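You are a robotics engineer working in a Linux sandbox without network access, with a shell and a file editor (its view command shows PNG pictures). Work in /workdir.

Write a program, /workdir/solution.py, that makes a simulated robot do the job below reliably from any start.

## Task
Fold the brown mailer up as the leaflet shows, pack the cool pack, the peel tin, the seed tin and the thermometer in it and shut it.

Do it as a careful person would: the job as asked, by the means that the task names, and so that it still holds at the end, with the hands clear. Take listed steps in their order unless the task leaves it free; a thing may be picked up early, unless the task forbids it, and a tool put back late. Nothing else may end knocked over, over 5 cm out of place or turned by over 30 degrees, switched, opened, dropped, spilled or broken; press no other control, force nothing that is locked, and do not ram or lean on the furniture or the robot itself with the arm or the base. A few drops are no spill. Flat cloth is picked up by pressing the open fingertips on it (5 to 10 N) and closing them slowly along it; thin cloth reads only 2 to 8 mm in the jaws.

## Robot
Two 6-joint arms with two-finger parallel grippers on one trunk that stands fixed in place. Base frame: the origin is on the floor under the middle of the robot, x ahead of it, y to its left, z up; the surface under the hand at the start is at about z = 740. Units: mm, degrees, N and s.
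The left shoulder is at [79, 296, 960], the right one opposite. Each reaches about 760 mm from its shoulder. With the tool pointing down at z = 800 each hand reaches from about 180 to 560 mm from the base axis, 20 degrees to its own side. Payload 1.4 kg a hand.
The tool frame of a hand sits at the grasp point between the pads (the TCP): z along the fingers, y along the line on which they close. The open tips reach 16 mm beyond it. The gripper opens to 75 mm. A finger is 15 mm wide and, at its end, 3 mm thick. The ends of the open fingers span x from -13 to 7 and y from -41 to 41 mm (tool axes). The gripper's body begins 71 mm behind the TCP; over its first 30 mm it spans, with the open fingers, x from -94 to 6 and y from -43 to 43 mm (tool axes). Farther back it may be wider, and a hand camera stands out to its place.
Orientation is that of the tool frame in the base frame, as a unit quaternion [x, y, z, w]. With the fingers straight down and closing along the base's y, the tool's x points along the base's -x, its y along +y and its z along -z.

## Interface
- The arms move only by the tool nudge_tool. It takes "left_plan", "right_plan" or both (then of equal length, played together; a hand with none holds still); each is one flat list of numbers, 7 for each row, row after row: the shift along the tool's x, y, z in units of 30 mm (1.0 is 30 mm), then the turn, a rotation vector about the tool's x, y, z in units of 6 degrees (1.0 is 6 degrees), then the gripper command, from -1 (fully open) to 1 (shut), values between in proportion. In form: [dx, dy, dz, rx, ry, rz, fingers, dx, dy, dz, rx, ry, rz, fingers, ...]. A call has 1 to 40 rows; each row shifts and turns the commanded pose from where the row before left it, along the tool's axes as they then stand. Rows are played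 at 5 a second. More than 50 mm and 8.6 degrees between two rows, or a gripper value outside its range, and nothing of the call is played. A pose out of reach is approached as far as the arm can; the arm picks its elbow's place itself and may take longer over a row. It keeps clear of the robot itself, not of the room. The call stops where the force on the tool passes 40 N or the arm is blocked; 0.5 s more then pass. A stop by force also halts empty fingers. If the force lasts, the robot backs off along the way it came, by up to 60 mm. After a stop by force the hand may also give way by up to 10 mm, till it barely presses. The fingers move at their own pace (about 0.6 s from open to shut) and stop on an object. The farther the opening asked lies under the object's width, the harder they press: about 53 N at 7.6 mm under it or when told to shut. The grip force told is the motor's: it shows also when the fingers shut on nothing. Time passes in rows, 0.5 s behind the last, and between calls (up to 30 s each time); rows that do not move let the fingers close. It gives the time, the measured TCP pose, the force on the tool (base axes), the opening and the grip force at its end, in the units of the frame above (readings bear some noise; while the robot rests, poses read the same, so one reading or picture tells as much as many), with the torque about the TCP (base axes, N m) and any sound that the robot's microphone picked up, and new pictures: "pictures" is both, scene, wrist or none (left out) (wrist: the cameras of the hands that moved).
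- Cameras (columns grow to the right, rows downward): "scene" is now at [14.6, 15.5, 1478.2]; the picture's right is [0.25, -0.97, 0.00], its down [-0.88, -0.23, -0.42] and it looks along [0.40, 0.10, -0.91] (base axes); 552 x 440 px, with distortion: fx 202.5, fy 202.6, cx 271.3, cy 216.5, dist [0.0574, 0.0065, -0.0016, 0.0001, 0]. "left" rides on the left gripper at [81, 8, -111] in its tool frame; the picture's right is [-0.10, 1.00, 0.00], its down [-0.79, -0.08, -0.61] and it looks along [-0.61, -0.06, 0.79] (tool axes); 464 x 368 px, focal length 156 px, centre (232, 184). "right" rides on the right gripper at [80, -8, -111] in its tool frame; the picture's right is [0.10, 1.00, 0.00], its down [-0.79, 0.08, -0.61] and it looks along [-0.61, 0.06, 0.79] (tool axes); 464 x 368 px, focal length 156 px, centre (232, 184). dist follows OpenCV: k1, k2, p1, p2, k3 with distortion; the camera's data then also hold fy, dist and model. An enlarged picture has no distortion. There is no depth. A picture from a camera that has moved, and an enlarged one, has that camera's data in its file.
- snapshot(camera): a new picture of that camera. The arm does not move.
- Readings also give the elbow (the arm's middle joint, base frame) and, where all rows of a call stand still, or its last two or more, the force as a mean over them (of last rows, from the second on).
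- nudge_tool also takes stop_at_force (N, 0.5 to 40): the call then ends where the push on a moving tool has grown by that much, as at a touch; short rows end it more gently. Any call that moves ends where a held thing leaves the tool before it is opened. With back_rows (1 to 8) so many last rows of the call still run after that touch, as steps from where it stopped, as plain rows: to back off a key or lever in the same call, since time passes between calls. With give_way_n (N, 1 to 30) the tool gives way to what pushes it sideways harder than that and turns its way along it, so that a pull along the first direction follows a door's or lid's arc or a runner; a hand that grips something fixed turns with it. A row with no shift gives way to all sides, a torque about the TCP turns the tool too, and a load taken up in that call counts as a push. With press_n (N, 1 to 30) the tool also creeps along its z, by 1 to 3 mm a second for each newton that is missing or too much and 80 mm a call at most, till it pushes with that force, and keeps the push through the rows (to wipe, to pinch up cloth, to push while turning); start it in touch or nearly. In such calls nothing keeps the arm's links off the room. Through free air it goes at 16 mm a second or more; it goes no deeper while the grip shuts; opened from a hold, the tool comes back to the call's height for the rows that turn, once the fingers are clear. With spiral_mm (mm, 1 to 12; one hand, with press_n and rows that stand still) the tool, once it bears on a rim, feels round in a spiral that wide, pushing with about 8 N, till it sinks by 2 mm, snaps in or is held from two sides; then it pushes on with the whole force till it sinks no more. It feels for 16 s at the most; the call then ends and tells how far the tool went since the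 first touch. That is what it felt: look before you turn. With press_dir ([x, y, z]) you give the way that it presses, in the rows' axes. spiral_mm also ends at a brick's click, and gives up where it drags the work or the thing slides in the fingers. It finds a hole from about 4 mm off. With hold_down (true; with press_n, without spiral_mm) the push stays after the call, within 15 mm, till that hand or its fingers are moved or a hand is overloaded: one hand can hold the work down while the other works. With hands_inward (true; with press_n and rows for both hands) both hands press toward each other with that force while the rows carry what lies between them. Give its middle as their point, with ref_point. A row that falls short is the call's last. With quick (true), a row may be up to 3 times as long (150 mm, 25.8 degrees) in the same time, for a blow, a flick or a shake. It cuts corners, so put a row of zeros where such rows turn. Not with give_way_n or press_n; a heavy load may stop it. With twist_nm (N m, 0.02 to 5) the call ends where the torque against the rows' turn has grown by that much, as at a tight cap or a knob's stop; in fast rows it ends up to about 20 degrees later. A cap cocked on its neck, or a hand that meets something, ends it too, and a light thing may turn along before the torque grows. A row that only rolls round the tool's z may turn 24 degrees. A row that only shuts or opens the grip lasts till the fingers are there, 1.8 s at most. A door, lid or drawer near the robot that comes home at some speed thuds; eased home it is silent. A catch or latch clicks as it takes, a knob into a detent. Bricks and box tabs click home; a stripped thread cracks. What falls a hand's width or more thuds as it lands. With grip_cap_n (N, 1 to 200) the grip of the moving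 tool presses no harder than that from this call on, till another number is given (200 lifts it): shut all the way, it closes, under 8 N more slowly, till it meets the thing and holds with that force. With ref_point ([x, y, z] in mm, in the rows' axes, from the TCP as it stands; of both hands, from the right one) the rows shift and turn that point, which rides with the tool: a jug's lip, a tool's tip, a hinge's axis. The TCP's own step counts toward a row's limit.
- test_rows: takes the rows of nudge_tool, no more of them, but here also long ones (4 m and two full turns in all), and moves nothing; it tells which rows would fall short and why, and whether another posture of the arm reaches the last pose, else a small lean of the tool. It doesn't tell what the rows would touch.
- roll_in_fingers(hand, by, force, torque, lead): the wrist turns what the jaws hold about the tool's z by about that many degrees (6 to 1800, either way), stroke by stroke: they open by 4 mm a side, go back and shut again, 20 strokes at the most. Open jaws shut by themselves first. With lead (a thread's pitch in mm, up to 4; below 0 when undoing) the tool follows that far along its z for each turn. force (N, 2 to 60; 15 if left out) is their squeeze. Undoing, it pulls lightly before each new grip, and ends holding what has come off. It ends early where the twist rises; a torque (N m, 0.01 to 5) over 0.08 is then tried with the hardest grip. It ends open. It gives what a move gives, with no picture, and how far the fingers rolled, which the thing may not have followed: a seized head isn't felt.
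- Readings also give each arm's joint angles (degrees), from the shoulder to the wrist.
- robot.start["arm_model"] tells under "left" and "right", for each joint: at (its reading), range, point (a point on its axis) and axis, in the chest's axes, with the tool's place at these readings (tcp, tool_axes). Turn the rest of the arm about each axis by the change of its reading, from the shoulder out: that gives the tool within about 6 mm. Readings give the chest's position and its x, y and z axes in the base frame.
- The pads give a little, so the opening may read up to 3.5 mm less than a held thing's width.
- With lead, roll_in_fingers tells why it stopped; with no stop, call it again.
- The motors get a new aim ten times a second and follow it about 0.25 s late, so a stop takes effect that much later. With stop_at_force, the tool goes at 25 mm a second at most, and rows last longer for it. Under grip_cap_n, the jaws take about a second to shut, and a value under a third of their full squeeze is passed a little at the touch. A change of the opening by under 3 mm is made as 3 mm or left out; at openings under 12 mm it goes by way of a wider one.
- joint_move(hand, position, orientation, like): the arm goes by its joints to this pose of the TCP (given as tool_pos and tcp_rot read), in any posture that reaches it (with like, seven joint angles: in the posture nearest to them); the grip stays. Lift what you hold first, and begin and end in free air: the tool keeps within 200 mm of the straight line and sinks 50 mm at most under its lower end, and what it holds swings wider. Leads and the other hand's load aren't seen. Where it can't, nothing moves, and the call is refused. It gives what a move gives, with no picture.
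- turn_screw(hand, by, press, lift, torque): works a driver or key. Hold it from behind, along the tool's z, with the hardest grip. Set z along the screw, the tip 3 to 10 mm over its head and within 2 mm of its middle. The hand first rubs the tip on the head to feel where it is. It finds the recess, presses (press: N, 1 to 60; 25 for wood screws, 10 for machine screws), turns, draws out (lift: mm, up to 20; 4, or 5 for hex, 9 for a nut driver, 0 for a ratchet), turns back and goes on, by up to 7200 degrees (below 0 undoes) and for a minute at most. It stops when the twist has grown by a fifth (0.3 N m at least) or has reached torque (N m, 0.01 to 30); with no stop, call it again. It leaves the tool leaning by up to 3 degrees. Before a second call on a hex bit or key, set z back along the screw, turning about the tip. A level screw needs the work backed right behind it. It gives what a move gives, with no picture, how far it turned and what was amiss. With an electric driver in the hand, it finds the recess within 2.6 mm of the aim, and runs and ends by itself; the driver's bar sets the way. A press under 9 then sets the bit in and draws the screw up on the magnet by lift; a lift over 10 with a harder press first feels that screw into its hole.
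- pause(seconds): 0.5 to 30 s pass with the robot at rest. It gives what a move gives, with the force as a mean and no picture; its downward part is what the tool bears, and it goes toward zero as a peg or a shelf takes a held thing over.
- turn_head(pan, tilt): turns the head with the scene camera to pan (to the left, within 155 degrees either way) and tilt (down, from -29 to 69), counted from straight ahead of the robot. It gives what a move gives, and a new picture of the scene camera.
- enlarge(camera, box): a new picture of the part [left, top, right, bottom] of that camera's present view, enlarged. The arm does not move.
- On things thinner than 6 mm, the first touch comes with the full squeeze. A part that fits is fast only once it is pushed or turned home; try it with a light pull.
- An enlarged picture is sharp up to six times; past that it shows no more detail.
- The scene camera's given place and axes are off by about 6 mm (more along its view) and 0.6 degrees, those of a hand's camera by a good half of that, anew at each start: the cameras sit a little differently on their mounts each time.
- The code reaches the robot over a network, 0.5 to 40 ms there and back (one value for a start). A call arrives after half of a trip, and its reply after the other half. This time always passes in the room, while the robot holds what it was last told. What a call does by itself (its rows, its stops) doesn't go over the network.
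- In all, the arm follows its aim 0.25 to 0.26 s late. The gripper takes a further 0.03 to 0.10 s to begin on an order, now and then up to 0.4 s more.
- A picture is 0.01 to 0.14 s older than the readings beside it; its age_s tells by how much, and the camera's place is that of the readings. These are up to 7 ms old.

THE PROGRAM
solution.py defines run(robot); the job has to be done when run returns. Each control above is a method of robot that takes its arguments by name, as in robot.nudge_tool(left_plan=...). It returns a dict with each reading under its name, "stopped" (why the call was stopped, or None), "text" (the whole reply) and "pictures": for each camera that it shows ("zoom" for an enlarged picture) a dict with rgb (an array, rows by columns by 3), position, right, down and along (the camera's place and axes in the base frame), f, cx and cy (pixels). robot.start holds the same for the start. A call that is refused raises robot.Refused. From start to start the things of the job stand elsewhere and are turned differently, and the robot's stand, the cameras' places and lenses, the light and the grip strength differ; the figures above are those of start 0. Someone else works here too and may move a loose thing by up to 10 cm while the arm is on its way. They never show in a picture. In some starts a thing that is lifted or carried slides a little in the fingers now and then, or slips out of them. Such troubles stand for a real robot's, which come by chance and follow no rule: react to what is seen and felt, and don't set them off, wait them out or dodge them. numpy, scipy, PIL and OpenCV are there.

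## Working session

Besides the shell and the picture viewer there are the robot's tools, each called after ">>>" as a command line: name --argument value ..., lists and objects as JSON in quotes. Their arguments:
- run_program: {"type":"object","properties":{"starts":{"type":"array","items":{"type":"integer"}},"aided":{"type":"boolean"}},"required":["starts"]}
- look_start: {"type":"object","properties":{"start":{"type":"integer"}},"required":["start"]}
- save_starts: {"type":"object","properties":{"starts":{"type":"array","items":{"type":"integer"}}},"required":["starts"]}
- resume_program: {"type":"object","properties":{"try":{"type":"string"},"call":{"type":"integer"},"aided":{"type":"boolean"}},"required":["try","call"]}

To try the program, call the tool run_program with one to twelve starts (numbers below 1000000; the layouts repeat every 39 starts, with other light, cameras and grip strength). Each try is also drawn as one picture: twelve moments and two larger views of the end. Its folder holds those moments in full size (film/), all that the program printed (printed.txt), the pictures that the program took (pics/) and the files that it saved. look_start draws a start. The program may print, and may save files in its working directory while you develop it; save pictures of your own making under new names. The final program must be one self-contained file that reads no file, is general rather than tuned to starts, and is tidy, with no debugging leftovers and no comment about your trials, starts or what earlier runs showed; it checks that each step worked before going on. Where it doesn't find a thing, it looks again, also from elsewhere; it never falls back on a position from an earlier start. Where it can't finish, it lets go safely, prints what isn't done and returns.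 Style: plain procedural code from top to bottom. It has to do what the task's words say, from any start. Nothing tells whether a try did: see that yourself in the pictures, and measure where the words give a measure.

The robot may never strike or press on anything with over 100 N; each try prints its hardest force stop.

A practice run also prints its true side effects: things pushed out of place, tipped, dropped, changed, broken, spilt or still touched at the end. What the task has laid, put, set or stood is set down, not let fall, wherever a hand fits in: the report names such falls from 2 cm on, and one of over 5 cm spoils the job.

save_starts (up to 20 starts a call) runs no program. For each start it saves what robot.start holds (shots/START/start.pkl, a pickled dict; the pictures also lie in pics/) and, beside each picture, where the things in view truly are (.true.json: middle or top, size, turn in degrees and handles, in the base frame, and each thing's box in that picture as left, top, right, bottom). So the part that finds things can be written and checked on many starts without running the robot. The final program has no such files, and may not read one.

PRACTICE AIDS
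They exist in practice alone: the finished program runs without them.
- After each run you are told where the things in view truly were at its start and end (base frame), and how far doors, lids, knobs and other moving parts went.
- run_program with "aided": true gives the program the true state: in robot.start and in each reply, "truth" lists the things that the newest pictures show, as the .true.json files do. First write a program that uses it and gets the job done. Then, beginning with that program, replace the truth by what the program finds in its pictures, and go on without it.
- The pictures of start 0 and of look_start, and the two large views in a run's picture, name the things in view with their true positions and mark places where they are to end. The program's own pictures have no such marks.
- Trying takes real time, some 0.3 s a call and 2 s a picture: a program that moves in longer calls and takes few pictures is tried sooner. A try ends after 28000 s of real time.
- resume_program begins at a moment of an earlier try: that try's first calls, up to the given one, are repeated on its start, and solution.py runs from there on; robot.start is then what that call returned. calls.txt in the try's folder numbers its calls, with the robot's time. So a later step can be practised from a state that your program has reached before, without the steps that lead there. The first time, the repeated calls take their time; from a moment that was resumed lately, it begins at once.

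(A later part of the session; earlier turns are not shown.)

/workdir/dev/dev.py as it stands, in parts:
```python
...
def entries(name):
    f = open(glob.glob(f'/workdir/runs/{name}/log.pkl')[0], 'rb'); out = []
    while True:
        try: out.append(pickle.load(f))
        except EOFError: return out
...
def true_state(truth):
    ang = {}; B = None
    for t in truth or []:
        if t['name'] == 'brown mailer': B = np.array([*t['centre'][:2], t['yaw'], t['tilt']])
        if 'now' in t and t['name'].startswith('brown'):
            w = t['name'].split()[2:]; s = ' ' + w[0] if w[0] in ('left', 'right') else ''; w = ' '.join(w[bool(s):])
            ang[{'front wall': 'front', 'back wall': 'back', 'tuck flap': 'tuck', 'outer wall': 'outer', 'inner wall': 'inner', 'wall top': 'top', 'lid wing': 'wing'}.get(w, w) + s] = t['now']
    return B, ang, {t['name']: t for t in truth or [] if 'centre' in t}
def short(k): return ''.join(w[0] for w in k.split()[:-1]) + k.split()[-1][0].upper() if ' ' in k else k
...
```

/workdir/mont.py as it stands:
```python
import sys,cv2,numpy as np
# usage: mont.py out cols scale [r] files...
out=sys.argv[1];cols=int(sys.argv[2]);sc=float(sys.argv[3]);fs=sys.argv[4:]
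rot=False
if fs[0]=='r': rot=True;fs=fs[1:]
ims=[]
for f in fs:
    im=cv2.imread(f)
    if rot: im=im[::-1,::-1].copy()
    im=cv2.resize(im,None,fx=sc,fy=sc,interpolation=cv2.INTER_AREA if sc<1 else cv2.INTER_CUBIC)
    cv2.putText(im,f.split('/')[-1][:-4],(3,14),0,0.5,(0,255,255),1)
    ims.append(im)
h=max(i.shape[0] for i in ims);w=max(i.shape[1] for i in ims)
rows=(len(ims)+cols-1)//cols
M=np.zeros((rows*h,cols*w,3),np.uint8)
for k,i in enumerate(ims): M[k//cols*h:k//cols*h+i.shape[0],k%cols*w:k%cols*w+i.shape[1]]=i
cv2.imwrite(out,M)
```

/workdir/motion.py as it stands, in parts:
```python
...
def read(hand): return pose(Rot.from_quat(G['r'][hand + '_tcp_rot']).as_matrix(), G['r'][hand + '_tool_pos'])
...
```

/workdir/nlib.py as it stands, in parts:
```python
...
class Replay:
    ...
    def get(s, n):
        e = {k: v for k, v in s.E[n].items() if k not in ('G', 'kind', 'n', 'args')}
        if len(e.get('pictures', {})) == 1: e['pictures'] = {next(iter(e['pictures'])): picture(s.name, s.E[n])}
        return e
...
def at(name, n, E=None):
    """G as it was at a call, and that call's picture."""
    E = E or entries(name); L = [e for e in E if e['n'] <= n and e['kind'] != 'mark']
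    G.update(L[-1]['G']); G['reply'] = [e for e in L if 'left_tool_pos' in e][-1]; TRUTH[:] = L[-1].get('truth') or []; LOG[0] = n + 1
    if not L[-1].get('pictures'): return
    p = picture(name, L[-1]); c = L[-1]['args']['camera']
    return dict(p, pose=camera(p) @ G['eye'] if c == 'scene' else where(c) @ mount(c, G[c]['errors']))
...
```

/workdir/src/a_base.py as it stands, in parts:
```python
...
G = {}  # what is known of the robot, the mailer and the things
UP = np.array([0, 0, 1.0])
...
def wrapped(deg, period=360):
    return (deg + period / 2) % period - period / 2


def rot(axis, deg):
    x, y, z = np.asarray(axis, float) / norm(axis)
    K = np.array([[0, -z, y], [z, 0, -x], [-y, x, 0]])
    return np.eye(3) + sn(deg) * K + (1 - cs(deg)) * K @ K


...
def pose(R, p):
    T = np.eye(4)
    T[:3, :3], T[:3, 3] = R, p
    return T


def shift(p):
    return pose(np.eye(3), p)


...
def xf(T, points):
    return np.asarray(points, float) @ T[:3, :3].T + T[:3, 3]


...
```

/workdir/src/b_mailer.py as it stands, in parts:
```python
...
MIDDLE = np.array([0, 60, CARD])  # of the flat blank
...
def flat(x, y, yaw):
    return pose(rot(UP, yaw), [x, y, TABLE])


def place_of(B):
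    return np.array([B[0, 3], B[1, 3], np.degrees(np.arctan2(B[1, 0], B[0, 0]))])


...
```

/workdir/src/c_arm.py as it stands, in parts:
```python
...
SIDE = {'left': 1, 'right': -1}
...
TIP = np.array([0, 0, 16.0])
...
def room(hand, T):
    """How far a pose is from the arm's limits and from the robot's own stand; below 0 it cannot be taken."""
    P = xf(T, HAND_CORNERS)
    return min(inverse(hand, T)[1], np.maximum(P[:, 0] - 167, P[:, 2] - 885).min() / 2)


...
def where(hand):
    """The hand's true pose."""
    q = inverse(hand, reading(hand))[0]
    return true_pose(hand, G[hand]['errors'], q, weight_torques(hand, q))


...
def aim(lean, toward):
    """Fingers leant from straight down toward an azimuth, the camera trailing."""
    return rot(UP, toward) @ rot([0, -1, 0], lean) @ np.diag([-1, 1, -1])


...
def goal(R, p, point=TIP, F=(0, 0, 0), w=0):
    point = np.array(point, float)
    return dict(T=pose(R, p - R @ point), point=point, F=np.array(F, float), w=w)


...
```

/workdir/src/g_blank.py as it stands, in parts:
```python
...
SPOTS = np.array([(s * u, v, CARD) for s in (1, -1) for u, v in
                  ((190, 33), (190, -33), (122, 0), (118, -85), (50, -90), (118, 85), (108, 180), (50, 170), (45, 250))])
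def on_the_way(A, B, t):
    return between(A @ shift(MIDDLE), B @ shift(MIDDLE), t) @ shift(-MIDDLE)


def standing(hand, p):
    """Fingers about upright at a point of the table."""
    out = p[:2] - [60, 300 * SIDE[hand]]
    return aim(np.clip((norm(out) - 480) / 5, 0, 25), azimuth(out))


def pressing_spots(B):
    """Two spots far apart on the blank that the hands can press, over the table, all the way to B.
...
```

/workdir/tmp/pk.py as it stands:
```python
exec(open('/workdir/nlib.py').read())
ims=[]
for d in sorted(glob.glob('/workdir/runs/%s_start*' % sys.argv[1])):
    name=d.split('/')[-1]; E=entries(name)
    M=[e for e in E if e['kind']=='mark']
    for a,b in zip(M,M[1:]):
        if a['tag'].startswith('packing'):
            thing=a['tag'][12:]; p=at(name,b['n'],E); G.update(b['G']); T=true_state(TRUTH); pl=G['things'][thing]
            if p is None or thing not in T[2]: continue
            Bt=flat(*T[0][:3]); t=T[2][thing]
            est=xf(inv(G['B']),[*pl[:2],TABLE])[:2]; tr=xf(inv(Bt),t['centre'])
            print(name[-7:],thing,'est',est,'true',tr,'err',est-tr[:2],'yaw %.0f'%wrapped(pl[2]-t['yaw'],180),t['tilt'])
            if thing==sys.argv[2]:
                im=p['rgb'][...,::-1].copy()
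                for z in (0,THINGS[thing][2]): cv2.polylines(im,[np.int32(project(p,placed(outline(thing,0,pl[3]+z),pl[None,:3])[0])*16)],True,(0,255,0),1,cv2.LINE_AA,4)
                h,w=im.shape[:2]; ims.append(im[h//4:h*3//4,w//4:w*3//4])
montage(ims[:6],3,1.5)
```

View /workdir/tmp/m.png

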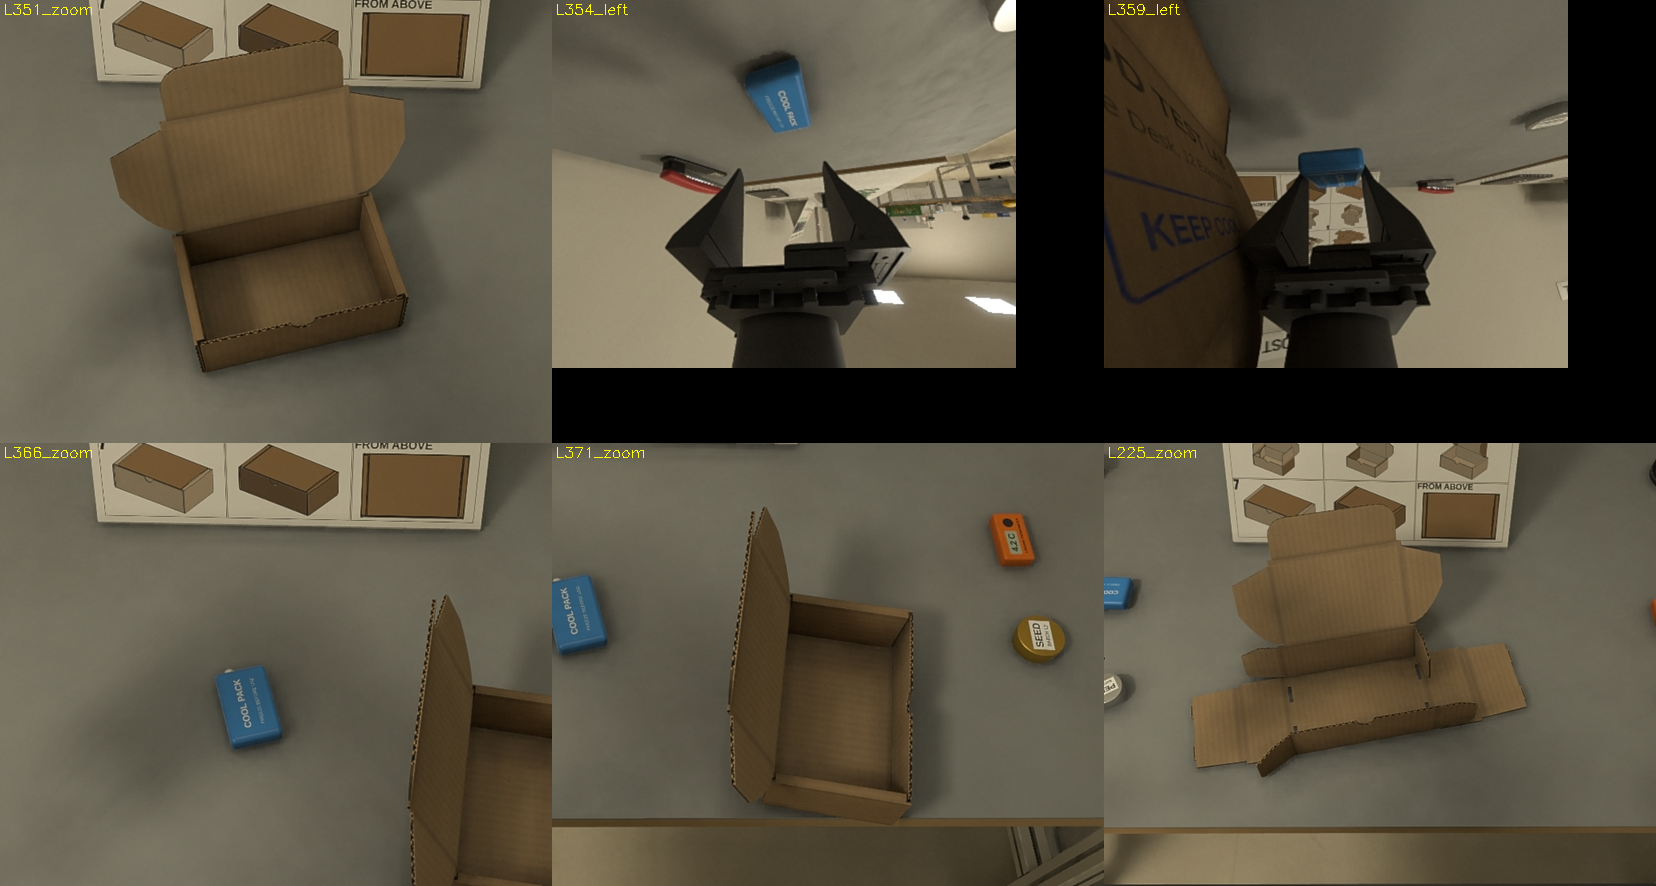

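```bash
cd /workdir && python3 - <<'E'
exec(open('/workdir/nlib.py').read())
def show(name,a,b):
  for e in entries(name):
    if a<=e['n']<=b and e['kind']!='mark':
        B,ang,th=true_state(e.get('truth'))
        G.update(e['G'])
        s=''
        if 'left_tool_pos' in e:
            G['reply']=e; Bi=inv(G['B'])
            for h in SIDE: s+=f" {h[0]} {xf(Bi@where(h),TIP).round()} F {(Bi[:3,:3]@e[h+'_contact_force']).round()} n{len(e['args'].get(h+'_plan',[]))//7}"
        print(e['n'],e['kind'][:5],B,s,' '.join(f'{short(n)}:{x:.0f}' for n,x in sorted(ang.items()) if abs(x)>2), (e.get('stopped') or '')[:40])
show('111_start31',208,225)
E
python3 mont.py tmp/m.png 3 1 runs/111_start31/L208_zoom.png runs/111_start31/L225_zoom.png runs/111_start25/L087_zoom.png
```

```text
208 enlar [397.  11. -89.   0.]  beL:-15 feL:-28 feR:-28 
209 nudge [397.  11. -89.   0.]  l [-36.  -7. 116.] F [-3. -6.  0.] n10 r [315. -97. 149.] F [ 1.  2. -0.] n0 back:80 beL:-15 front:89 feL:-28 lid:-25 tuck:17 
210 nudge [397.  11. -89.   0.]  l [-36.  -8.  15.] F [-1. -0.  2.] n5 r [315. -97. 149.] F [ 0.  2. -2.] n0 back:80 beL:-15 front:89 feL:-28 feR:-28 lid:-25 
211 nudge [397.  11. -89.   0.]  l [-37. -10.   3.] F [-2. -1. 21.] n4 r [315. -97. 149.] F [ 0.  1. -1.] n0 back:80 beL:-15 front:89 feL:-28 feR:-28 lid:-25 
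212 nudge [397.  11. -89.   0.]  l [-37. -10.   3.] F [-3. -3. 18.] n0 r [164. 106.  41.] F [-1. -4.  2.] n9 back:80 beL:-15 beR:-15 front:89 feL:-28 
213 nudge [397.  11. -89.   0.]  l [-37. -10.   3.] F [-2. -2. 19.] n0 r [53. 24. 22.] F [-0.  3. -5.] n20 back:79 beL:-15 beR:141 front:89 feL:-28 feR:-28 
214 pause [397.  11. -89.   0.]  l [-37. -10.   3.] F [-1. -1. 19.] n0 r [53. 26. 23.] F [ 0.  1. -3.] n0 back:78 beL:-15 beR:142 front:89 feL:-28 feR:-28 
215 nudge [397.  11. -89.   0.]  l [-37.  -9.   3.] F [-2. -1. 18.] n0 r [163.  60.  56.] F [-2.  1. -4.] n8 back:76 beL:-15 beR:83 front:89 feL:-28 
216 nudge [397.  11. -89.   0.]  l [-37.  -9.   4.] F [-2. -2. 18.] n0 r [ 149. -118.   45.] F [ 1.  2. -4.] n5 back:76 beL:-15 front:89 feL:-28 feR:-28 
217 nudge [421.  34. -79.   0.]  l [-55.   4.   6.] F [-3. -4.  3.] n0 r [ 93. -29.  18.] F [ 1. -2.  2.] n18 back:76 beL:-15 front:96 feL:-28 feR:9 stopped in row 18 (left hand): the force
218 nudge [421.  34. -79.   0.]  l [-55.   4.   5.] F [-5. -4.  8.] n1 r [ 94. -33.  17.] F [-1. -3.  2.] n0 back:76 beL:-15 front:94 feL:-28 feR:7 
219 nudge [421.  34. -79.   0.]  l [-55.   4.   5.] F [ 0. -1.  9.] n0 r [ 94. -33.  18.] F [-0.  3. -1.] n1 back:76 beL:-15 front:94 feL:-28 feR:7 
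220 nudge [421.  34. -79.   0.]  l [-62. -22. 149.] F [-0. -0. -4.] n6 r [ 94. -33.  18.] F [ 1.  2. -1.] n0 back:76 beR:83 front:94 feL:-28 feR:7 lid:-25 
221 nudge [421.  34. -79.   0.]  l [-63. -23. 149.] F [ 1.  1. -2.] n0 r [143. -34. 148.] F [-1.  1. -3.] n6 back:76 front:91 feL:-28 feR:4 lid:-25 
222 nudge [421.  34. -79.   0.]  l [-303.  -97.  152.] F [-1.  4.  1.] n9 r [315. -95. 150.] F [0. 3. 1.] n9 beL:-15 feL:-28 feR:4 
223 joint [421.  34. -79.   0.]  l [-303.  -98.  151.] F [1. 2. 2.] n0 r [318. -96. 150.] F [0. 5. 1.] n0 beL:-15 feL:-28 feR:4 
224 joint [421.  34. -79.   0.]  l [-303.  -98.  151.] F [1. 1. 1.] n0 r [317. -99. 150.] F [1. 4. 1.] n0 beL:-15 feL:-28 feR:4 
225 enlar [421.  34. -79.   0.]  beL:-15 feL:-28 feR:4 
```

View /workdir/tmp/m.png

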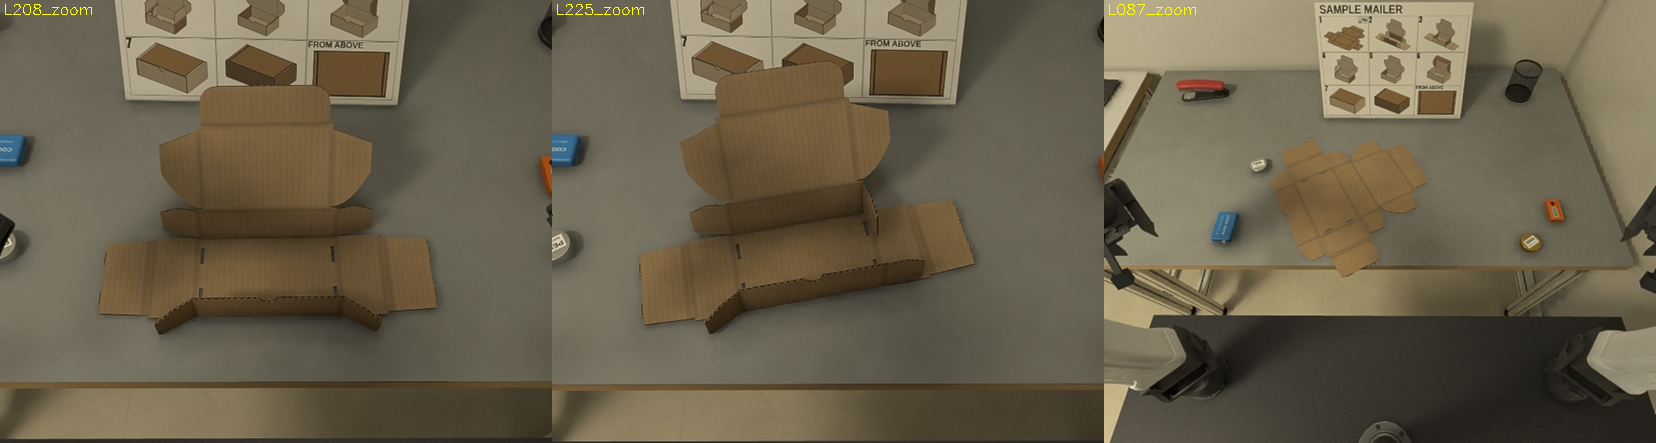

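```bash
cd /workdir && python3 - <<'E'
exec(open('/workdir/nlib.py').read())
for e in entries('111_start31'):
    if e['n'] in (197,208,216,217,218,225,230,231,232,233,234) and e['kind']!='mark':
        B,ang,th=true_state(e.get('truth'))
        print(e['n'],e['kind'][:5],B,{short(k):v for k,v in ang.items()})
e=[e for e in entries('111_start31') if e['n']==217][0]
print(e['text'][:1500])
E
ls runs/111_start31/film | head -30; grep -l "ears in stopped\|AGAIN folding the .* ears" runs/1[01]*_start*/say.txt
```

```text
197 enlar [358. -64.   3.   0.] {'feL': -28.5, 'front': 91.3, 'tuck': 16.8, 'feR': -28.5, 'oL': 0.0, 'lid': -25.3, 'wL': 0.3, 'tL': -0.1, 'iL': -0.0, 'wR': -1.0}
208 enlar [397.  11. -89.   0.] {'iL': -0.0, 'iR': -0.0, 'feL': -28.5, 'tL': -0.1, 'feR': -28.5, 'tR': 0.0, 'oL': 0.1, 'oR': 0.8, 'beL': -15.1, 'wL': 0.3}
216 nudge [397.  11. -89.   0.] {'front': 88.6, 'feR': -28.5, 'oL': 0.1, 'back': 76.2, 'feL': -28.5, 'beL': -15.1, 'tL': -0.1, 'tR': -0.0, 'iR': -0.0, 'oR': 0.7}
217 nudge [421.  34. -79.   0.] {'feR': 8.7, 'front': 96.1, 'oR': 0.0, 'oL': 0.6, 'feL': -28.5, 'tR': 1.3, 'back': 76.4, 'iR': -0.0, 'beL': -15.1, 'tL': -0.1}
218 nudge [421.  34. -79.   0.] {'feR': 7.0, 'front': 94.2, 'oR': 0.0, 'oL': 0.6, 'feL': -28.5, 'back': 76.4, 'tR': 1.3, 'iR': -0.0, 'beL': -15.1, 'tL': -0.1}
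225 enlar [421.  34. -79.   0.] {'iL': -0.0, 'tL': -0.1, 'feL': -28.5, 'oL': 0.6, 'wL': 0.3, 'beL': -15.0, 'feR': 3.5, 'iR': -0.0, 'tR': 1.2, 'oR': 0.0}
230 nudge [422.  34. -79.   0.] {'feR': 147.4, 'front': 82.9, 'oR': 0.0, 'beR': 83.2, 'oL': 0.6, 'back': 76.4, 'feL': -28.4, 'tR': 1.2, 'beL': -15.0, 'tL': -0.1}
231 pause [422.  34. -79.   0.] {'feR': 147.2, 'front': 82.9, 'oR': 0.0, 'beR': 83.2, 'oL': 0.6, 'back': 76.4, 'feL': -28.4, 'tR': 1.2, 'beL': -15.0, 'tL': -0.1}
232 nudge [422.  34. -79.   0.] {'front': 82.9, 'iR': -0.0, 'tR': 1.2, 'oL': 0.6, 'back': 76.4, 'feR': 85.8, 'oR': 0.0, 'feL': -28.4, 'beL': -15.0, 'tL': -0.1}
233 nudge [422.  34. -79.   0.] {'front': 82.9, 'oL': 0.6, 'back': 76.4, 'feL': -28.4, 'beL': -15.0, 'tL': -0.1, 'feR': 85.8, 'beR': 83.2, 'lid': -25.0, 'iL': -0.0}
234 joint [422.  34. -79.   0.] {'front': 82.9, 'oL': 0.6, 'back': 76.4, 'feL': -28.4, 'beL': -15.0, 'tL': -0.1, 'feR': 85.8, 'beR': 83.2, 'lid': -25.0, 'iL': -0.0}
time: 396.4
left_tool_pos: [397.1, 64.8, 761.3]
left_tcp_rot: [-0.024, 0.971, -0.067, 0.226]
left_contact_force: [-4.1, 2.7, 3.2]
left_ft_torque: [-0.06, -0.06, -0.01]
left_grip_width: 0.0
left_finger_force: 0.1
left_joint angles: [35.0, 33.6, 0.0, 117.3, 3.2, 99.0, 35.8]
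left_elbow: [196.1, 205.1, 1180.0]
right_tool_pos: [363.1, -92.8, 771.6]
right_tcp_rot: [0.025, 0.877, 0.476, 0.051]
right_contact_force: [-2.1, -0.8, 1.7]
right_ft_torque: [-0.01, -0.05, -0.06]
right_grip_width: 0.0
right_finger_force: 40.3
right_joint angles: [11.1, 41.1, 0.0, 127.4, -15.2, 37.2, 27.7]
right_elbow: [250.1, -263.0, 1159.0]
right joints allow a turn about the tool's z of: [90.0, -150.0]
chest position: [-0.0, 0.1, 959.9]
chest axes: [[1.0, 0.0, 0.0], [0.0, 1.0, 0.0], [0.0, 0.0, 1.0]]
head pan, tilt: [0.0, 59.9]
stops so far: 1, the hardest at 40 N
stopped in row 18 (left hand): the force on the tool passed its limit at 40 N (the readings are from after the stop); the commanded pose is now the measured one
00_0s.png
01_38s.png
02_73s.png
03_97s.png
04_138s.png
05_206s.png
06_286s.png
07_414s.png
08_571s.png
09_681s.png
10_796s.png
11_890s.png
runs/111_start31/say.txt
```

```bash
cd /workdir && tail -5 runs/111_start25/printed.txt; tail -5 runs/111_start25/calls.txt; python3 - <<'E'
exec(open('/workdir/nlib.py').read())
at('111_start25',88)
print(place_of(G['B']),G['edge'])
target=flat(383,60,180)
A, turn = G['B'], wrapped(place_of(target)[2] - place_of(G['B'])[2])
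start, end = xf(A, MIDDLE), xf(target, MIDDLE)
print(turn,start,end)
for most, share in (15 , 1), (25, 1), (12, 1), (12, .5), (0, .3):
    middle = start + share * 1.08 * (end - start)
    B = pose(rot(UP, np.clip(turn + np.clip(turn, -7, 7), -most, most)) @ A[:3, :3], middle) @ shift(-MIDDLE)
    print(most,share,pressing_spots(B))
paths = np.array([xf(on_the_way(G['B'], B, t), SPOTS) for t in (0, .5, 1)])
for i,s in enumerate(SPOTS):
    print(s,paths[0,i],paths[2,i],[round(min(room(h, goal(standing(h, p), p)['T']) for p in paths[:,i]),1) for h in SIDE])
E
```

```text
Gave up at the blank is out of reach. Not done: laying it out, the front and back walls, the right ears, the left ears, the right side wall, the left side wall, packing, shutting the mailer
91 117.7 s nudge_tool
92 119.1 s nudge_tool
93 122.0 s nudge_tool
94 122.7 s joint_move
95 123.5 s joint_move
[ 492.8  155.6 -152.1] 308
-27.88871976228063 [520.9 102.5 742.8] [383.    0.  742.8]
15 1 []
25 1 []
12 1 []
12 0.5 []
0 0.3 []
[190.   33.    2.8] [340.3  37.5 742.8] [295.7   4.3 742.8] [np.float64(22.4), np.float64(19.9)]
[190.  -33.    2.8] [309.5  95.9 742.8] [264.8  62.6 742.8] [np.float64(5.9), np.float64(5.4)]
[122.    0.    2.8] [385.   98.5 742.8] [340.3  65.3 742.8] [np.float64(39.8), np.float64(-2.5)]
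[118.  -85.    2.8] [348.8 175.5 742.8] [304.1 142.3 742.8] [np.float64(19.7), np.float64(-4.4)]
[ 50.  -90.    2.8] [406.5 211.7 742.8] [361.9 178.5 742.8] [np.float64(46.8), np.float64(-13.2)]
[118.   85.    2.8] [428.3  25.2 742.8] [383.6  -8.  742.8] [np.float64(9.6), np.float64(-1.3)]
[108.  180.    2.8] [481.6 -54.  742.8] [436.9 -87.3 742.8] [np.float64(-4.1), np.float64(-1.1)]
[ 50.  170.    2.8] [528.2 -18.1 742.8] [483.5 -51.3 742.8] [np.float64(-4.8), np.float64(-3.9)]
[ 45.  250.    2.8] [570.  -86.4 742.8] [ 525.3 -119.7  742.8] [np.float64(-24.1), np.float64(-4.2)]
[-190.    33.     2.8] [676.2 215.3 742.8] [631.5 182.1 742.8] [np.float64(-15.2), np.float64(-105.7)]
[-190.   -33.     2.8] [645.3 273.6 742.8] [600.7 240.4 742.8] [np.float64(-5.7), np.float64(-113.8)]
[-122.     0.     2.8] [600.7 212.6 742.8] [556.  179.4 742.8] [np.float64(-4.0), np.float64(-76.6)]
[-118.   -85.     2.8] [557.4 285.9 742.8] [512.7 252.7 742.8] [np.float64(-1.6), np.float64(-88.3)]
[-50.  -90.    2.8] [494.9 258.5 742.8] [450.3 225.3 742.8] [np.float64(20.8), np.float64(-58.1)]
[-118.    85.     2.8] [636.9 135.6 742.8] [592.2 102.4 742.8] [np.float64(-6.4), np.float64(-65.6)]
[-108.   180.     2.8] [672.5  47.  742.8] [627.8  13.8 742.8] [np.float64(-35.5), np.float64(-56.1)]
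[-50.  170.    2.8] [616.5  28.7 742.8] [571.9  -4.5 742.8] [np.float64(-13.8), np.float64(-27.4)]
[-45.  250.    2.8] [649.6 -44.3 742.8] [604.9 -77.6 742.8] [np.float64(-45.5), np.float64(-25.5)]
```

```bash
cd /workdir && python3 - <<'E'
exec(open('/workdir/nlib.py').read())
print('    ',*[f'{l:5d}' for l in range(0,51,5)])
for d in range(380,700,20):
    print(d,*[f"{room('left',goal(aim(l,0),[60+d,300,743])['T']):5.0f}" for l in range(0,51,5)])
E
cat tmp/slides.py | head -50
```

```text
         0     5    10    15    20    25    30    35    40    45    50
380    45    54    62    63    57    50    45    39    34    29    25
400    39    50    59    67    62    56    50    44    39    34    30
420    29    40    52    63    68    62    55    49    44    39    35
440    19    30    42    53    64    68    61    55    49    44    40
460     9    20    32    43    54    66    67    61    55    50    45
480    -1    10    22    33    44    56    67    66    60    55    50
500   -11     0    12    23    34    46    57    67    66    61    56
520   -21    -9     2    13    24    36    47    57    68    67    60
540   -31   -19    -8     3    14    26    37    47    58    67    63
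560   -41   -29   -18    -7     5    16    27    37    48    57    66
580   -51   -39   -28   -17    -5     6    17    27    38    47    56
600   -60   -49   -38   -27   -15    -4     7    17    28    37    46
620   -70   -59   -48   -37   -25   -14    -3     7    18    27    36
640   -80   -69   -58   -47   -35   -24   -13    -3     8    17    26
660   -90   -79   -68   -57   -45   -34   -23   -13    -2     7    16
680  -100   -89   -78   -67   -55   -44   -33   -23   -12    -3     6
exec(open('/workdir/nlib.py').read())
import re,sys
for d in sorted(sum([glob.glob(f'/workdir/runs/{a}_start*') for a in sys.argv[1:]],[])):
    name=d.split('/')[-1]; f=d+'/say.txt'
    try: L=open(f).read().splitlines()
    except: L=open(d+'/printed.txt').read().splitlines()
    E=entries(name); last=None
    for i,l in enumerate(L):
        m=re.match(r'(\d+) look \[([^\]]*)\]',l)
        if m: last=np.array(m[2].split(),float)
        m=re.match(r'(\d+) slide \[([^\]]*)\](.*)',l)
        if m:
            n=int(m[1]); B=np.array(m[2].split(),float)
            nx=next((re.match(r'(\d+) look \[([^\]]*)\]',k) for k in L[i:] if re.match(r'(\d+) look \[',k)),None)
            if not nx: continue
            got=np.array(nx[2].split(),float)
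            N=[e for e in E if n<e['n']<int(nx[1]) and e['kind']=='nudge_tool' and len(e['args'].get('left_plan',[]))and len(e['args'].get('right_plan',[]))]
            if len(N)<4: continue
            prev=[e for e in E if e['n']==N[2]['n']-1][0]; s=''
            at(name,N[2]['n'],E)
            for h in SIDE:
                g=stay(h); p=xf(where(h),g['point']); q=xf(g['T'],g['point']); dr=g['F'][:2]/(norm(g['F'][:2])+1e-6)
                s+=f" | {h[0]} Fz {prev[h+'_contact_force'][2]:3.0f}>{N[2][h+'_contact_force'][2]:3.0f} over {(p-q)[:2]@dr:3.0f} z {p[2]-742.8:2.0f}"
            mid=lambda P: xf(flat(*P),MIDDLE)[:2]
            print(name[4:],f"turn {wrapped(B[2]-last[2]):3.0f}/{wrapped(got[2]-last[2]):3.0f} move {(mid(B)-mid(last)).round()} err {(mid(got)-mid(B)).round()}",s)
```

```bash
cd /workdir && sed -i 's|return aim(np.clip((norm(out) - 480) / 5, 0, 25), azimuth(out))|return aim(np.clip((norm(out) - 455) / 4.5, 0, 28), azimuth(out))|' src/g_blank.py && cat ndry.py && ls shots | head -50 | tr '\n' ' '
```

```text
# dry run of the new program with ideal readings; reports reach and collisions.  usage: ndry.py starts... [-v]
exec(open('/workdir/nlib.py').read())
import io, contextlib
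O = {}
for f in ('kin', 'motion', 'dev0', 'vis0', 'cal0', 'geo'): exec(open(f'/workdir/{f}.py').read(), O)
def old(folds): return {k.replace('front ear', 'fear').replace('back ear', 'bear').replace(' right', 'R').replace(' left', 'L'): v for k, v in folds.items()}
V = '-v' in sys.argv
class Fake:
    def __init__(s, n):
        s.start = s.r = load(n); G['reply'] = s.r; s.T = {h: reading(h) for h in SIDE}; s.seen = set()
    def out(s):
        s.r = dict(s.r, right_finger_force=9, stopped=None, text='', pictures={})
        for h in SIDE:
            T = stay(h)['T']; s.r[h + '_tool_pos'] = T[:3, 3].tolist(); s.r[h + '_tcp_rot'] = Rotation.from_matrix(T[:3, :3]).as_quat().tolist(); s.r[h + '_contact_force'] = -stay(h)['F'] * 1.4
        return s.r
    def nudge_tool(s, **k):
        s.r = dict(s.r); worst = {}; n = max(len(k.get(h + '_plan', [])) for h in s.T) // 7; near = (99,)
        for i in range(n):
            for h in s.T:
                if h + '_plan' not in k: continue
                r = np.array(k[h + '_plan'][7 * i:7 * i + 7])
                if norm(r[:3]) * 30 > 50 or norm(r[3:6]) * 6 > 8.6: worst['long'] = r
                s.T[h] = s.T[h] @ twist(np.r_[r[:3] * 30, np.radians(r[3:6] * 6)]); w = (1 - r[6]) * 37.5
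                s.r[h + '_grip_width'] = w if w > 0 else s.r[h + '_grip_width'] if s.r[h + '_grip_width'] == HELD[0] or 0 else HELD[0] if k.get('grip_cap_n', 200) < 100 else 2.4
                mg = room(h, s.T[h])
                if mg < worst.get(h, (0,))[0]: worst[h] = (round(mg), inverse(h, s.T[h])[0].round().tolist())
            if i % 3 == 0 or i == n - 1:
                P = {h: O['hand_parts'](s.T[h], s.r[h + '_grip_width']) for h in s.T}
                if norm(s.T['left'][:3, 3] - s.T['right'][:3, 3]) < 400:
                    c = O['clearance'](*[P[h] + O['arm_parts'](h, s.T[h])[1:] for h in P]); a = min(c, key=c.get); near = min(near, (round(c[a]), a, i))
                for h in P:
                    if h + '_plan' in k and V:
                        fast = abs(np.array(k[h + '_plan'][7 * i:7 * i + 3])).max() > 1.02
                        c = O['clearance']((P[h] if fast else P[h][8:]) + O['arm_parts'](h, s.T[h])[1:], O['box_parts'](G['B'], old(G['folds']))); a = min(c, key=c.get)
                        if c[a] < worst.get(h + 'box', (6,))[0]: worst[h + 'box'] = (round(c[a]), a, i)
        if near[0] < 10: worst['hands'] = near
        if worst: print('  !!', LOG[0], who(), worst)
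        return s.out()
    def joint_move(s, hand, position, orientation, like):
        s.T[hand] = pose(Rotation.from_quat(orientation).as_matrix(), position); return s.out()
    def __getattr__(s, a): return lambda **k: s.out()
HELD = [55]
def who():
    f = sys._getframe(1)
    while f.f_code.co_name in ('nudge_tool', 'call', 'drive', 'travel', 'who'): f = f.f_back
    return f.f_code.co_name, f.f_lineno, f.f_back.f_lineno
def lid_from_side(): return fold('lid')
def look(free=None): return np.zeros(2)
def calibrate(p): G['rounds'].append(0)
def overview(): pass
def survey_table(p): G['edge'] = EDGES[N]
def search_mailer(p, t): t = truth(N)['brown mailer']; G['B'] = flat(*t['centre'][:2], t['yaw'])
def hand_view(h): pass
def zoom(*a): pass
def camera(p): return np.eye(4)
def fit_thing(p, name, middle, reach, z=0):
    HELD[0] = THINGS[name][1] - 1
    if name in G['things']: return np.r_[middle, G['things'][name][2]], 2
    t = ITEMS[N][name]; return np.array([*t[:2], t[2]], float), 2
_p = pinch_up
def pinch_up(*a): HELD[0] = 55; _p(*a)
def report(*a): pass
report_item = sh = mark = report
_say = say
def say(*a):
    if V or a[0] in ('TILTED', 'FAILED') and not (a[0] == 'TILTED' and a[2] < 8) or '-g' in sys.argv and a[0] in ('grip', 'slide'): print('  ', LOG[0], [f.name for f in __import__('traceback').extract_stack() if f.name not in ('say','in_reach','drive','travel','blend','rows_to') and f.name[0] != '<'][-1], *a)
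EDGES = [204,264,204,216,264,204,204,288,204,204,296,204,248,304,300,204,204,256,220,208,204,208,344,204,252,308,208,204,248,244,204,252,264,204,204,204,204,296,204]
ITEMS = pickle.load(open('/workdir/tmp/items.pkl', 'rb'))
_call = call
def call(name, **k):
    if name == 'turn_head': return dict(pictures=dict(scene=dict(rgb=np.zeros((440, 552, 3)))))
    return _call(name, **k)
def jump(): G['B'] = flat(max(390, G['edge'] + 75), 0, -90); G['folds'] = {'front': 88, 'back': 88, 'lid': -25, 'tuck': 18, **{k + e: a for e in END.values() for k, a in (('outer', 90), ('top', 80), ('inner', 99), ('front ear', 90), ('back ear', 90))}}
if '-1' in sys.argv: STEPS[1:] = [jump, packing]
for N in [int(a) for a in sys.argv[1:] if a[0] != '-']:
    G.clear(); LOG[0] = 0; print('start', N, end=' '); run(Fake(N)); print('calls', LOG[0])
0 1 10 11 12 13 14 15 16 17 18 19 2 20 21 22 23 24 25 26 27 28 29 3 30 31 32 33 34 35 36 37 38 4 5 6 7 8 9 
```

```bash
cd /workdir && python3 tmp/pk.py 111 'cool pack' | cut -c1-200; python3 tmp/pk.py 111 'thermometer' | cut -c1-200; for n in 26 27 28 29 30 32 33 34 35 36; do awk '/MARK folding the right ears/{f=1} f&&/ look /{printf "%s ", substr($0, index($0,"["), index($0,"]")-index($0,"[")+1)}' runs/111_start$n/say.txt | tr -d '.' | sed 's/  */ /g' | cut -c1-330; echo; done
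```

```text
start26 cool pack est [-31.1  10.4] true [-30.2   8.5  12. ] err [-0.9  2. ] yaw -2 0
start26 peel tin est [34.9  7.7] true [34.9  6.6 12. ] err [0.  1.1] yaw -90 0
start26 seed tin est [35.5  3.7] true [35.9  3.6 30. ] err [-0.4  0.1] yaw 7 0
start26 thermometer est [-31.1  10.5] true [-29.2   8.5  29. ] err [-1.9  2. ] yaw 0 0
start27 cool pack est [-30.    7.5] true [-29.8  11.5  12. ] err [-0.1 -4.1] yaw -2 0
start27 peel tin est [32.2  5.9] true [33.1  5.4 12. ] err [-0.9  0.5] yaw -65 0
start27 seed tin est [29.7  4.4] true [30.1  4.5 30. ] err [-0.4 -0. ] yaw 17 0
start27 thermometer est [-33.6   7.4] true [-34.9   6.6  29. ] err [1.3 0.8] yaw -0 0
start28 cool pack est [-29.2  10.4] true [-30.2   9.5  12. ] err [1. 1.] yaw -1 0
start28 peel tin est [30.4  2.4] true [31.   0.5 12. ] err [-0.6  1.8] yaw 57 0
start28 seed tin est [28.2  2.4] true [28.   2.5 30. ] err [ 0.3 -0. ] yaw -62 0
start28 thermometer est [-31.1  16.5] true [-32.3  14.4  29. ] err [1.2 2.1] yaw -1 0
start29 cool pack est [-31.7   8.9] true [-32.  13.  12.] err [ 0.3 -4.1] yaw -2 0
start29 peel tin est [34.7  8.3] true [34.  7. 12.] err [0.7 1.3] yaw -7 0
start29 seed tin est [32.6  3.8] true [32.  3. 30.] err [0.6 0.8] yaw -90 0
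start29 thermometer est [-29.5  10.7] true [-31.   8.  29.] err [1.5 2.7] yaw 0 0
start30 cool pack est [-31.4   8.6] true [-30.  13.  12.] err [-1.4 -4.4] yaw -2 0
start30 peel tin est [31.4  6.5] true [33.  7. 12.] err [-1.6 -0.5] yaw -53 0
start30 seed tin est [31.   4.3] true [32.  6. 30.] err [-1.  -1.7] yaw 67 0
start30 thermometer est [-32.    9.7] true [-32.   9.  29.] err [-0.   0.7] yaw -0 0
start32 cool pack est [-33.3   7.8] true [-33.   6.  12.] err [-0.3  1.8] yaw -1 0
start32 peel tin est [33.7  7.3] true [33.  7. 12.] err [0.7 0.3] yaw 16 0
start32 seed tin est [35.   5.9] true [35.  5. 30.] err [-0.   0.9] yaw 48 0
start32 thermometer est [-35.3  10.4] true [-36.   9.  29.] err [0.7 1.4] yaw -3 0
start33 cool pack est [-32.3   5.9] true [-31.9   5.6  12. ] err [-0.4  0.3] yaw -0 0
start33 peel tin est [29.4  2. ] true [32.   2.4 12. ] err [-2.6 -0.4] yaw 76 0
start33 seed tin est [27.   2.2] true [29.   2.5 30. ] err [-2.1 -0.3] yaw 9 0
start33 thermometer est [-36.7   7.4] true [-34.9   7.6  29. ] err [-1.8 -0.2] yaw 0 0
start34 cool pack est [-32.2   8.4] true [-32.2  13.4  12. ] err [-0.  -5.1] yaw 1 0
start34 peel tin est [34.   5.1] true [31.9  4.6 12. ] err [2.  0.6] yaw -29 0
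start34 seed tin est [31.9  5.4] true [30.9  5.5 30. ] err [ 1.  -0.1] yaw 18 0
start34 thermometer est [-34.4  10.8] true [-36.2   9.4  29. ] err [1.8 1.5] yaw 1 0
start35 cool pack est [-32.3   7.6] true [-33.   6.  12.] err [0.7 1.6] yaw -2 0
start35 peel tin est [30.5  5.2] true [31.1  5.5 12. ] err [-0.6 -0.3] yaw -60 0
start35 seed tin est [29.   2.9] true [30.   2.5 30. ] err [-1.   0.4] yaw -51 0
start35 thermometer est [-33.2   7.8] true [-31.9   7.6  29. ] err [-1.3  0.2] yaw -1 0
start36 cool pack est [-32.2   7.5] true [-32.8  12.6  12. ] err [ 0.6 -5.1] yaw -3 0
start36 peel tin est [30.5  6.2] true [31.1  6.5 12. ] err [-0.6 -0.3] yaw -35 0
start36 seed tin est [29.   4.5] true [28.1  4.5 30. ] err [ 0.9 -0. ] yaw 47 0
start36 thermometer est [-33.6   9.7] true [-34.9   8.6  29. ] err [1.2 1.1] yaw -1 0
start26 cool pack est [-31.1  10.4] true [-30.2   8.5  12. ] err [-0.9  2. ] yaw -2 0
start26 peel tin est [34.9  7.7] true [34.9  6.6 12. ] err [0.  1.1] yaw -90 0
start26 seed tin est [35.5  3.7] true [35.9  3.6 30. ] err [-0.4  0.1] yaw 7 0
start26 thermometer est [-31.1  10.5] true [-29.2   8.5  29. ] err [-1.9  2. ] yaw 0 0
start27 cool pack est [-30.    7.5] true [-29.8  11.5  12. ] err [-0.1 -4.1] yaw -2 0
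start27 peel tin est [32.2  5.9] true [33.1  5.4 12. ] err [-0.9  0.5] yaw -65 0
start27 seed tin est [29.7  4.4] true [30.1  4.5 30. ] err [-0.4 -0. ] yaw 17 0
start27 thermometer est [-33.6   7.4] true [-34.9   6.6  29. ] err [1.3 0.8] yaw -0 0
start28 cool pack est [-29.2  10.4] true [-30.2   9.5  12. ] err [1. 1.] yaw -1 0
start28 peel tin est [30.4  2.4] true [31.   0.5 12. ] err [-0.6  1.8] yaw 57 0
start28 seed tin est [28.2  2.4] true [28.   2.5 30. ] err [ 0.3 -0. ] yaw -62 0
start28 thermometer est [-31.1  16.5] true [-32.3  14.4  29. ] err [1.2 2.1] yaw -1 0
start29 cool pack est [-31.7   8.9] true [-32.  13.  12.] err [ 0.3 -4.1] yaw -2 0
start29 peel tin est [34.7  8.3] true [34.  7. 12.] err [0.7 1.3] yaw -7 0
start29 seed tin est [32.6  3.8] true [32.  3. 30.] err [0.6 0.8] yaw -90 0
start29 thermometer est [-29.5  10.7] true [-31.   8.  29.] err [1.5 2.7] yaw 0 0
start30 cool pack est [-31.4   8.6] true [-30.  13.  12.] err [-1.4 -4.4] yaw -2 0
start30 peel tin est [31.4  6.5] true [33.  7. 12.] err [-1.6 -0.5] yaw -53 0
start30 seed tin est [31.   4.3] true [32.  6. 30.] err [-1.  -1.7] yaw 67 0
start30 thermometer est [-32.    9.7] true [-32.   9.  29.] err [-0.   0.7] yaw -0 0
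start32 cool pack est [-33.3   7.8] true [-33.   6.  12.] err [-0.3  1.8] yaw -1 0
start32 peel tin est [33.7  7.3] true [33.  7. 12.] err [0.7 0.3] yaw 16 0
start32 seed tin est [35.   5.9] true [35.  5. 30.] err [-0.   0.9] yaw 48 0
start32 thermometer est [-35.3  10.4] true [-36.   9.  29.] err [0.7 1.4] yaw -3 0
start33 cool pack est [-32.3   5.9] true [-31.9   5.6  12. ] err [-0.4  0.3] yaw -0 0
start33 peel tin est [29.4  2. ] true [32.   2.4 12. ] err [-2.6 -0.4] yaw 76 0
start33 seed tin est [27.   2.2] true [29.   2.5 30. ] err [-2.1 -0.3] yaw 9 0
start33 thermometer est [-36.7   7.4] true [-34.9   7.6  29. ] err [-1.8 -0.2] yaw 0 0
start34 cool pack est [-32.2   8.4] true [-32.2  13.4  12. ] err [-0.  -5.1] yaw 1 0
start34 peel tin est [34.   5.1] true [31.9  4.6 12. ] err [2.  0.6] yaw -29 0
start34 seed tin est [31.9  5.4] true [30.9  5.5 30. ] err [ 1.  -0.1] yaw 18 0
start34 thermometer est [-34.4  10.8] true [-36.2   9.4  29. ] err [1.8 1.5] yaw 1 0
start35 cool pack est [-32.3   7.6] true [-33.   6.  12.] err [0.7 1.6] yaw -2 0
start35 peel tin est [30.5  5.2] true [31.1  5.5 12. ] err [-0.6 -0.3] yaw -60 0
start35 seed tin est [29.   2.9] true [30.   2.5 30. ] err [-1.   0.4] yaw -51 0
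start35 thermometer est [-33.2   7.8] true [-31.9   7.6  29. ] err [-1.3  0.2] yaw -1 0
start36 cool pack est [-32.2   7.5] true [-32.8  12.6  12. ] err [ 0.6 -5.1] yaw -3 0
start36 peel tin est [30.5  6.2] true [31.1  6.5 12. ] err [-0.6 -0.3] yaw -35 0
start36 seed tin est [29.   4.5] true [28.1  4.5 30. ] err [ 0.9 -0. ] yaw 47 0
start36 thermometer est [-33.6   9.7] true [-34.9   8.6  29. ] err [1.2 1.1] yaw -1 0
[391 1 -90] [394 -0 -91] [394 3 -91] [394 1 -91] [393 -4 -92] [393 -4 -92] [394 -3 -92] [394 -4 -92] [394 -4 -92] [394 -4 -92] [394 -4 -92] [395 -3 -92] [394 -2 -92] [394 -3 -92] [393 -3 -93] [396 -2 -93] [403 -0 -92] 

[391 3 -90] [394 2 -90] [394 2 -90] [394 1 -90] [394 -11 -90] [395 -9 -89] [395 -9 -89] [395 -9 -89] [395 -9 -89] [395 -9 -89] [395 -9 -89] [396 -9 -90] [397 -7 -89] [396 -8 -89] [397 -8 -90] [397 -7 -90] [403 -5 -90] 

[392 -1 -90] [393 -3 -90] [393 -2 -90] [393 -2 -91] [393 -1 -91] [395 0 -91] [395 0 -91] [395 0 -91] [395 0 -91] [395 0 -91] [394 1 -91] [393 4 -90] [392 3 -90] [392 2 -91] [393 2 -91] [406 5 -87] 

[391 -2 -91] [391 -2 -91] [391 -0 -91] [391 -1 -91] [391 -10 -91] [391 -8 -91] [391 -8 -91] [392 -9 -91] [392 -8 -91] [392 -8 -91] [392 -8 -91] [392 -9 -92] [393 -7 -91] [392 -7 -91] [394 -8 -92] [395 -7 -92] [401 -6 -92] 

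[392 -2 -90] [393 -3 -90] [392 -1 -90] [394 -2 -90] [394 -5 -90] [394 -4 -90] [395 -4 -90] [395 -4 -90] [395 -4 -90] [395 -4 -90] [397 -4 -90] [394 -1 -90] [395 -1 -90] [394 -0 -91] [396 1 -91] [402 4 -90] 

[390 2 -90] [391 2 -90] [391 0 -90] [391 7 -90] [392 5 -91] [390 2 -91] [391 3 -91] [390 3 -91] [391 3 -91] [390 3 -91] [391 3 -91] [389 4 -91] [387 6 -91] [389 6 -91] [388 5 -91] [391 5 -91] [396 8 -90] 

[391 2 -90] [394 -1 -90] [395 1 -90] [396 -0 -90] [397 -6 -90] [396 -5 -89] [396 -5 -89] [396 -5 -89] [396 -5 -89] [396 -5 -89] [397 -5 -89] [396 -3 -88] [395 -4 -89] [397 -4 -89] [399 -4 -90] [407 -1 -90] 

[392 -3 -90] [394 -4 -91] [395 -2 -91] [396 5 -91] [397 5 -91] [396 -5 -91] [397 -4 -90] [399 -4 -90] [399 -4 -91] [399 -4 -90] [399 -4 -91] [397 -4 -90] [396 -3 -90] [395 -3 -90] [395 -3 -90] [397 -3 -90] [404 -3 -90] 

[391 -2 -90] [392 -2 -90] [389 -8 -90] [390 -10 -90] [389 -4 -90] [390 -3 -90] [389 -3 -90] [390 -3 -90] [389 -3 -90] [390 -3 -90] [389 -2 -90] [387 -2 -89] [387 -2 -89] [383 -0 -88] [383 -1 -89] [387 -1 -88] 

[392 -2 -90] [392 -2 -90] [392 -0 -90] [393 10 -90] [394 10 -90] [396 1 -89] [396 3 -89] [398 3 -90] [398 3 -90] [398 3 -90] [398 2 -90] [399 3 -89] [400 5 -89] [399 5 -89] [400 5 -89] [402 5 -89] [411 8 -88] 
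```

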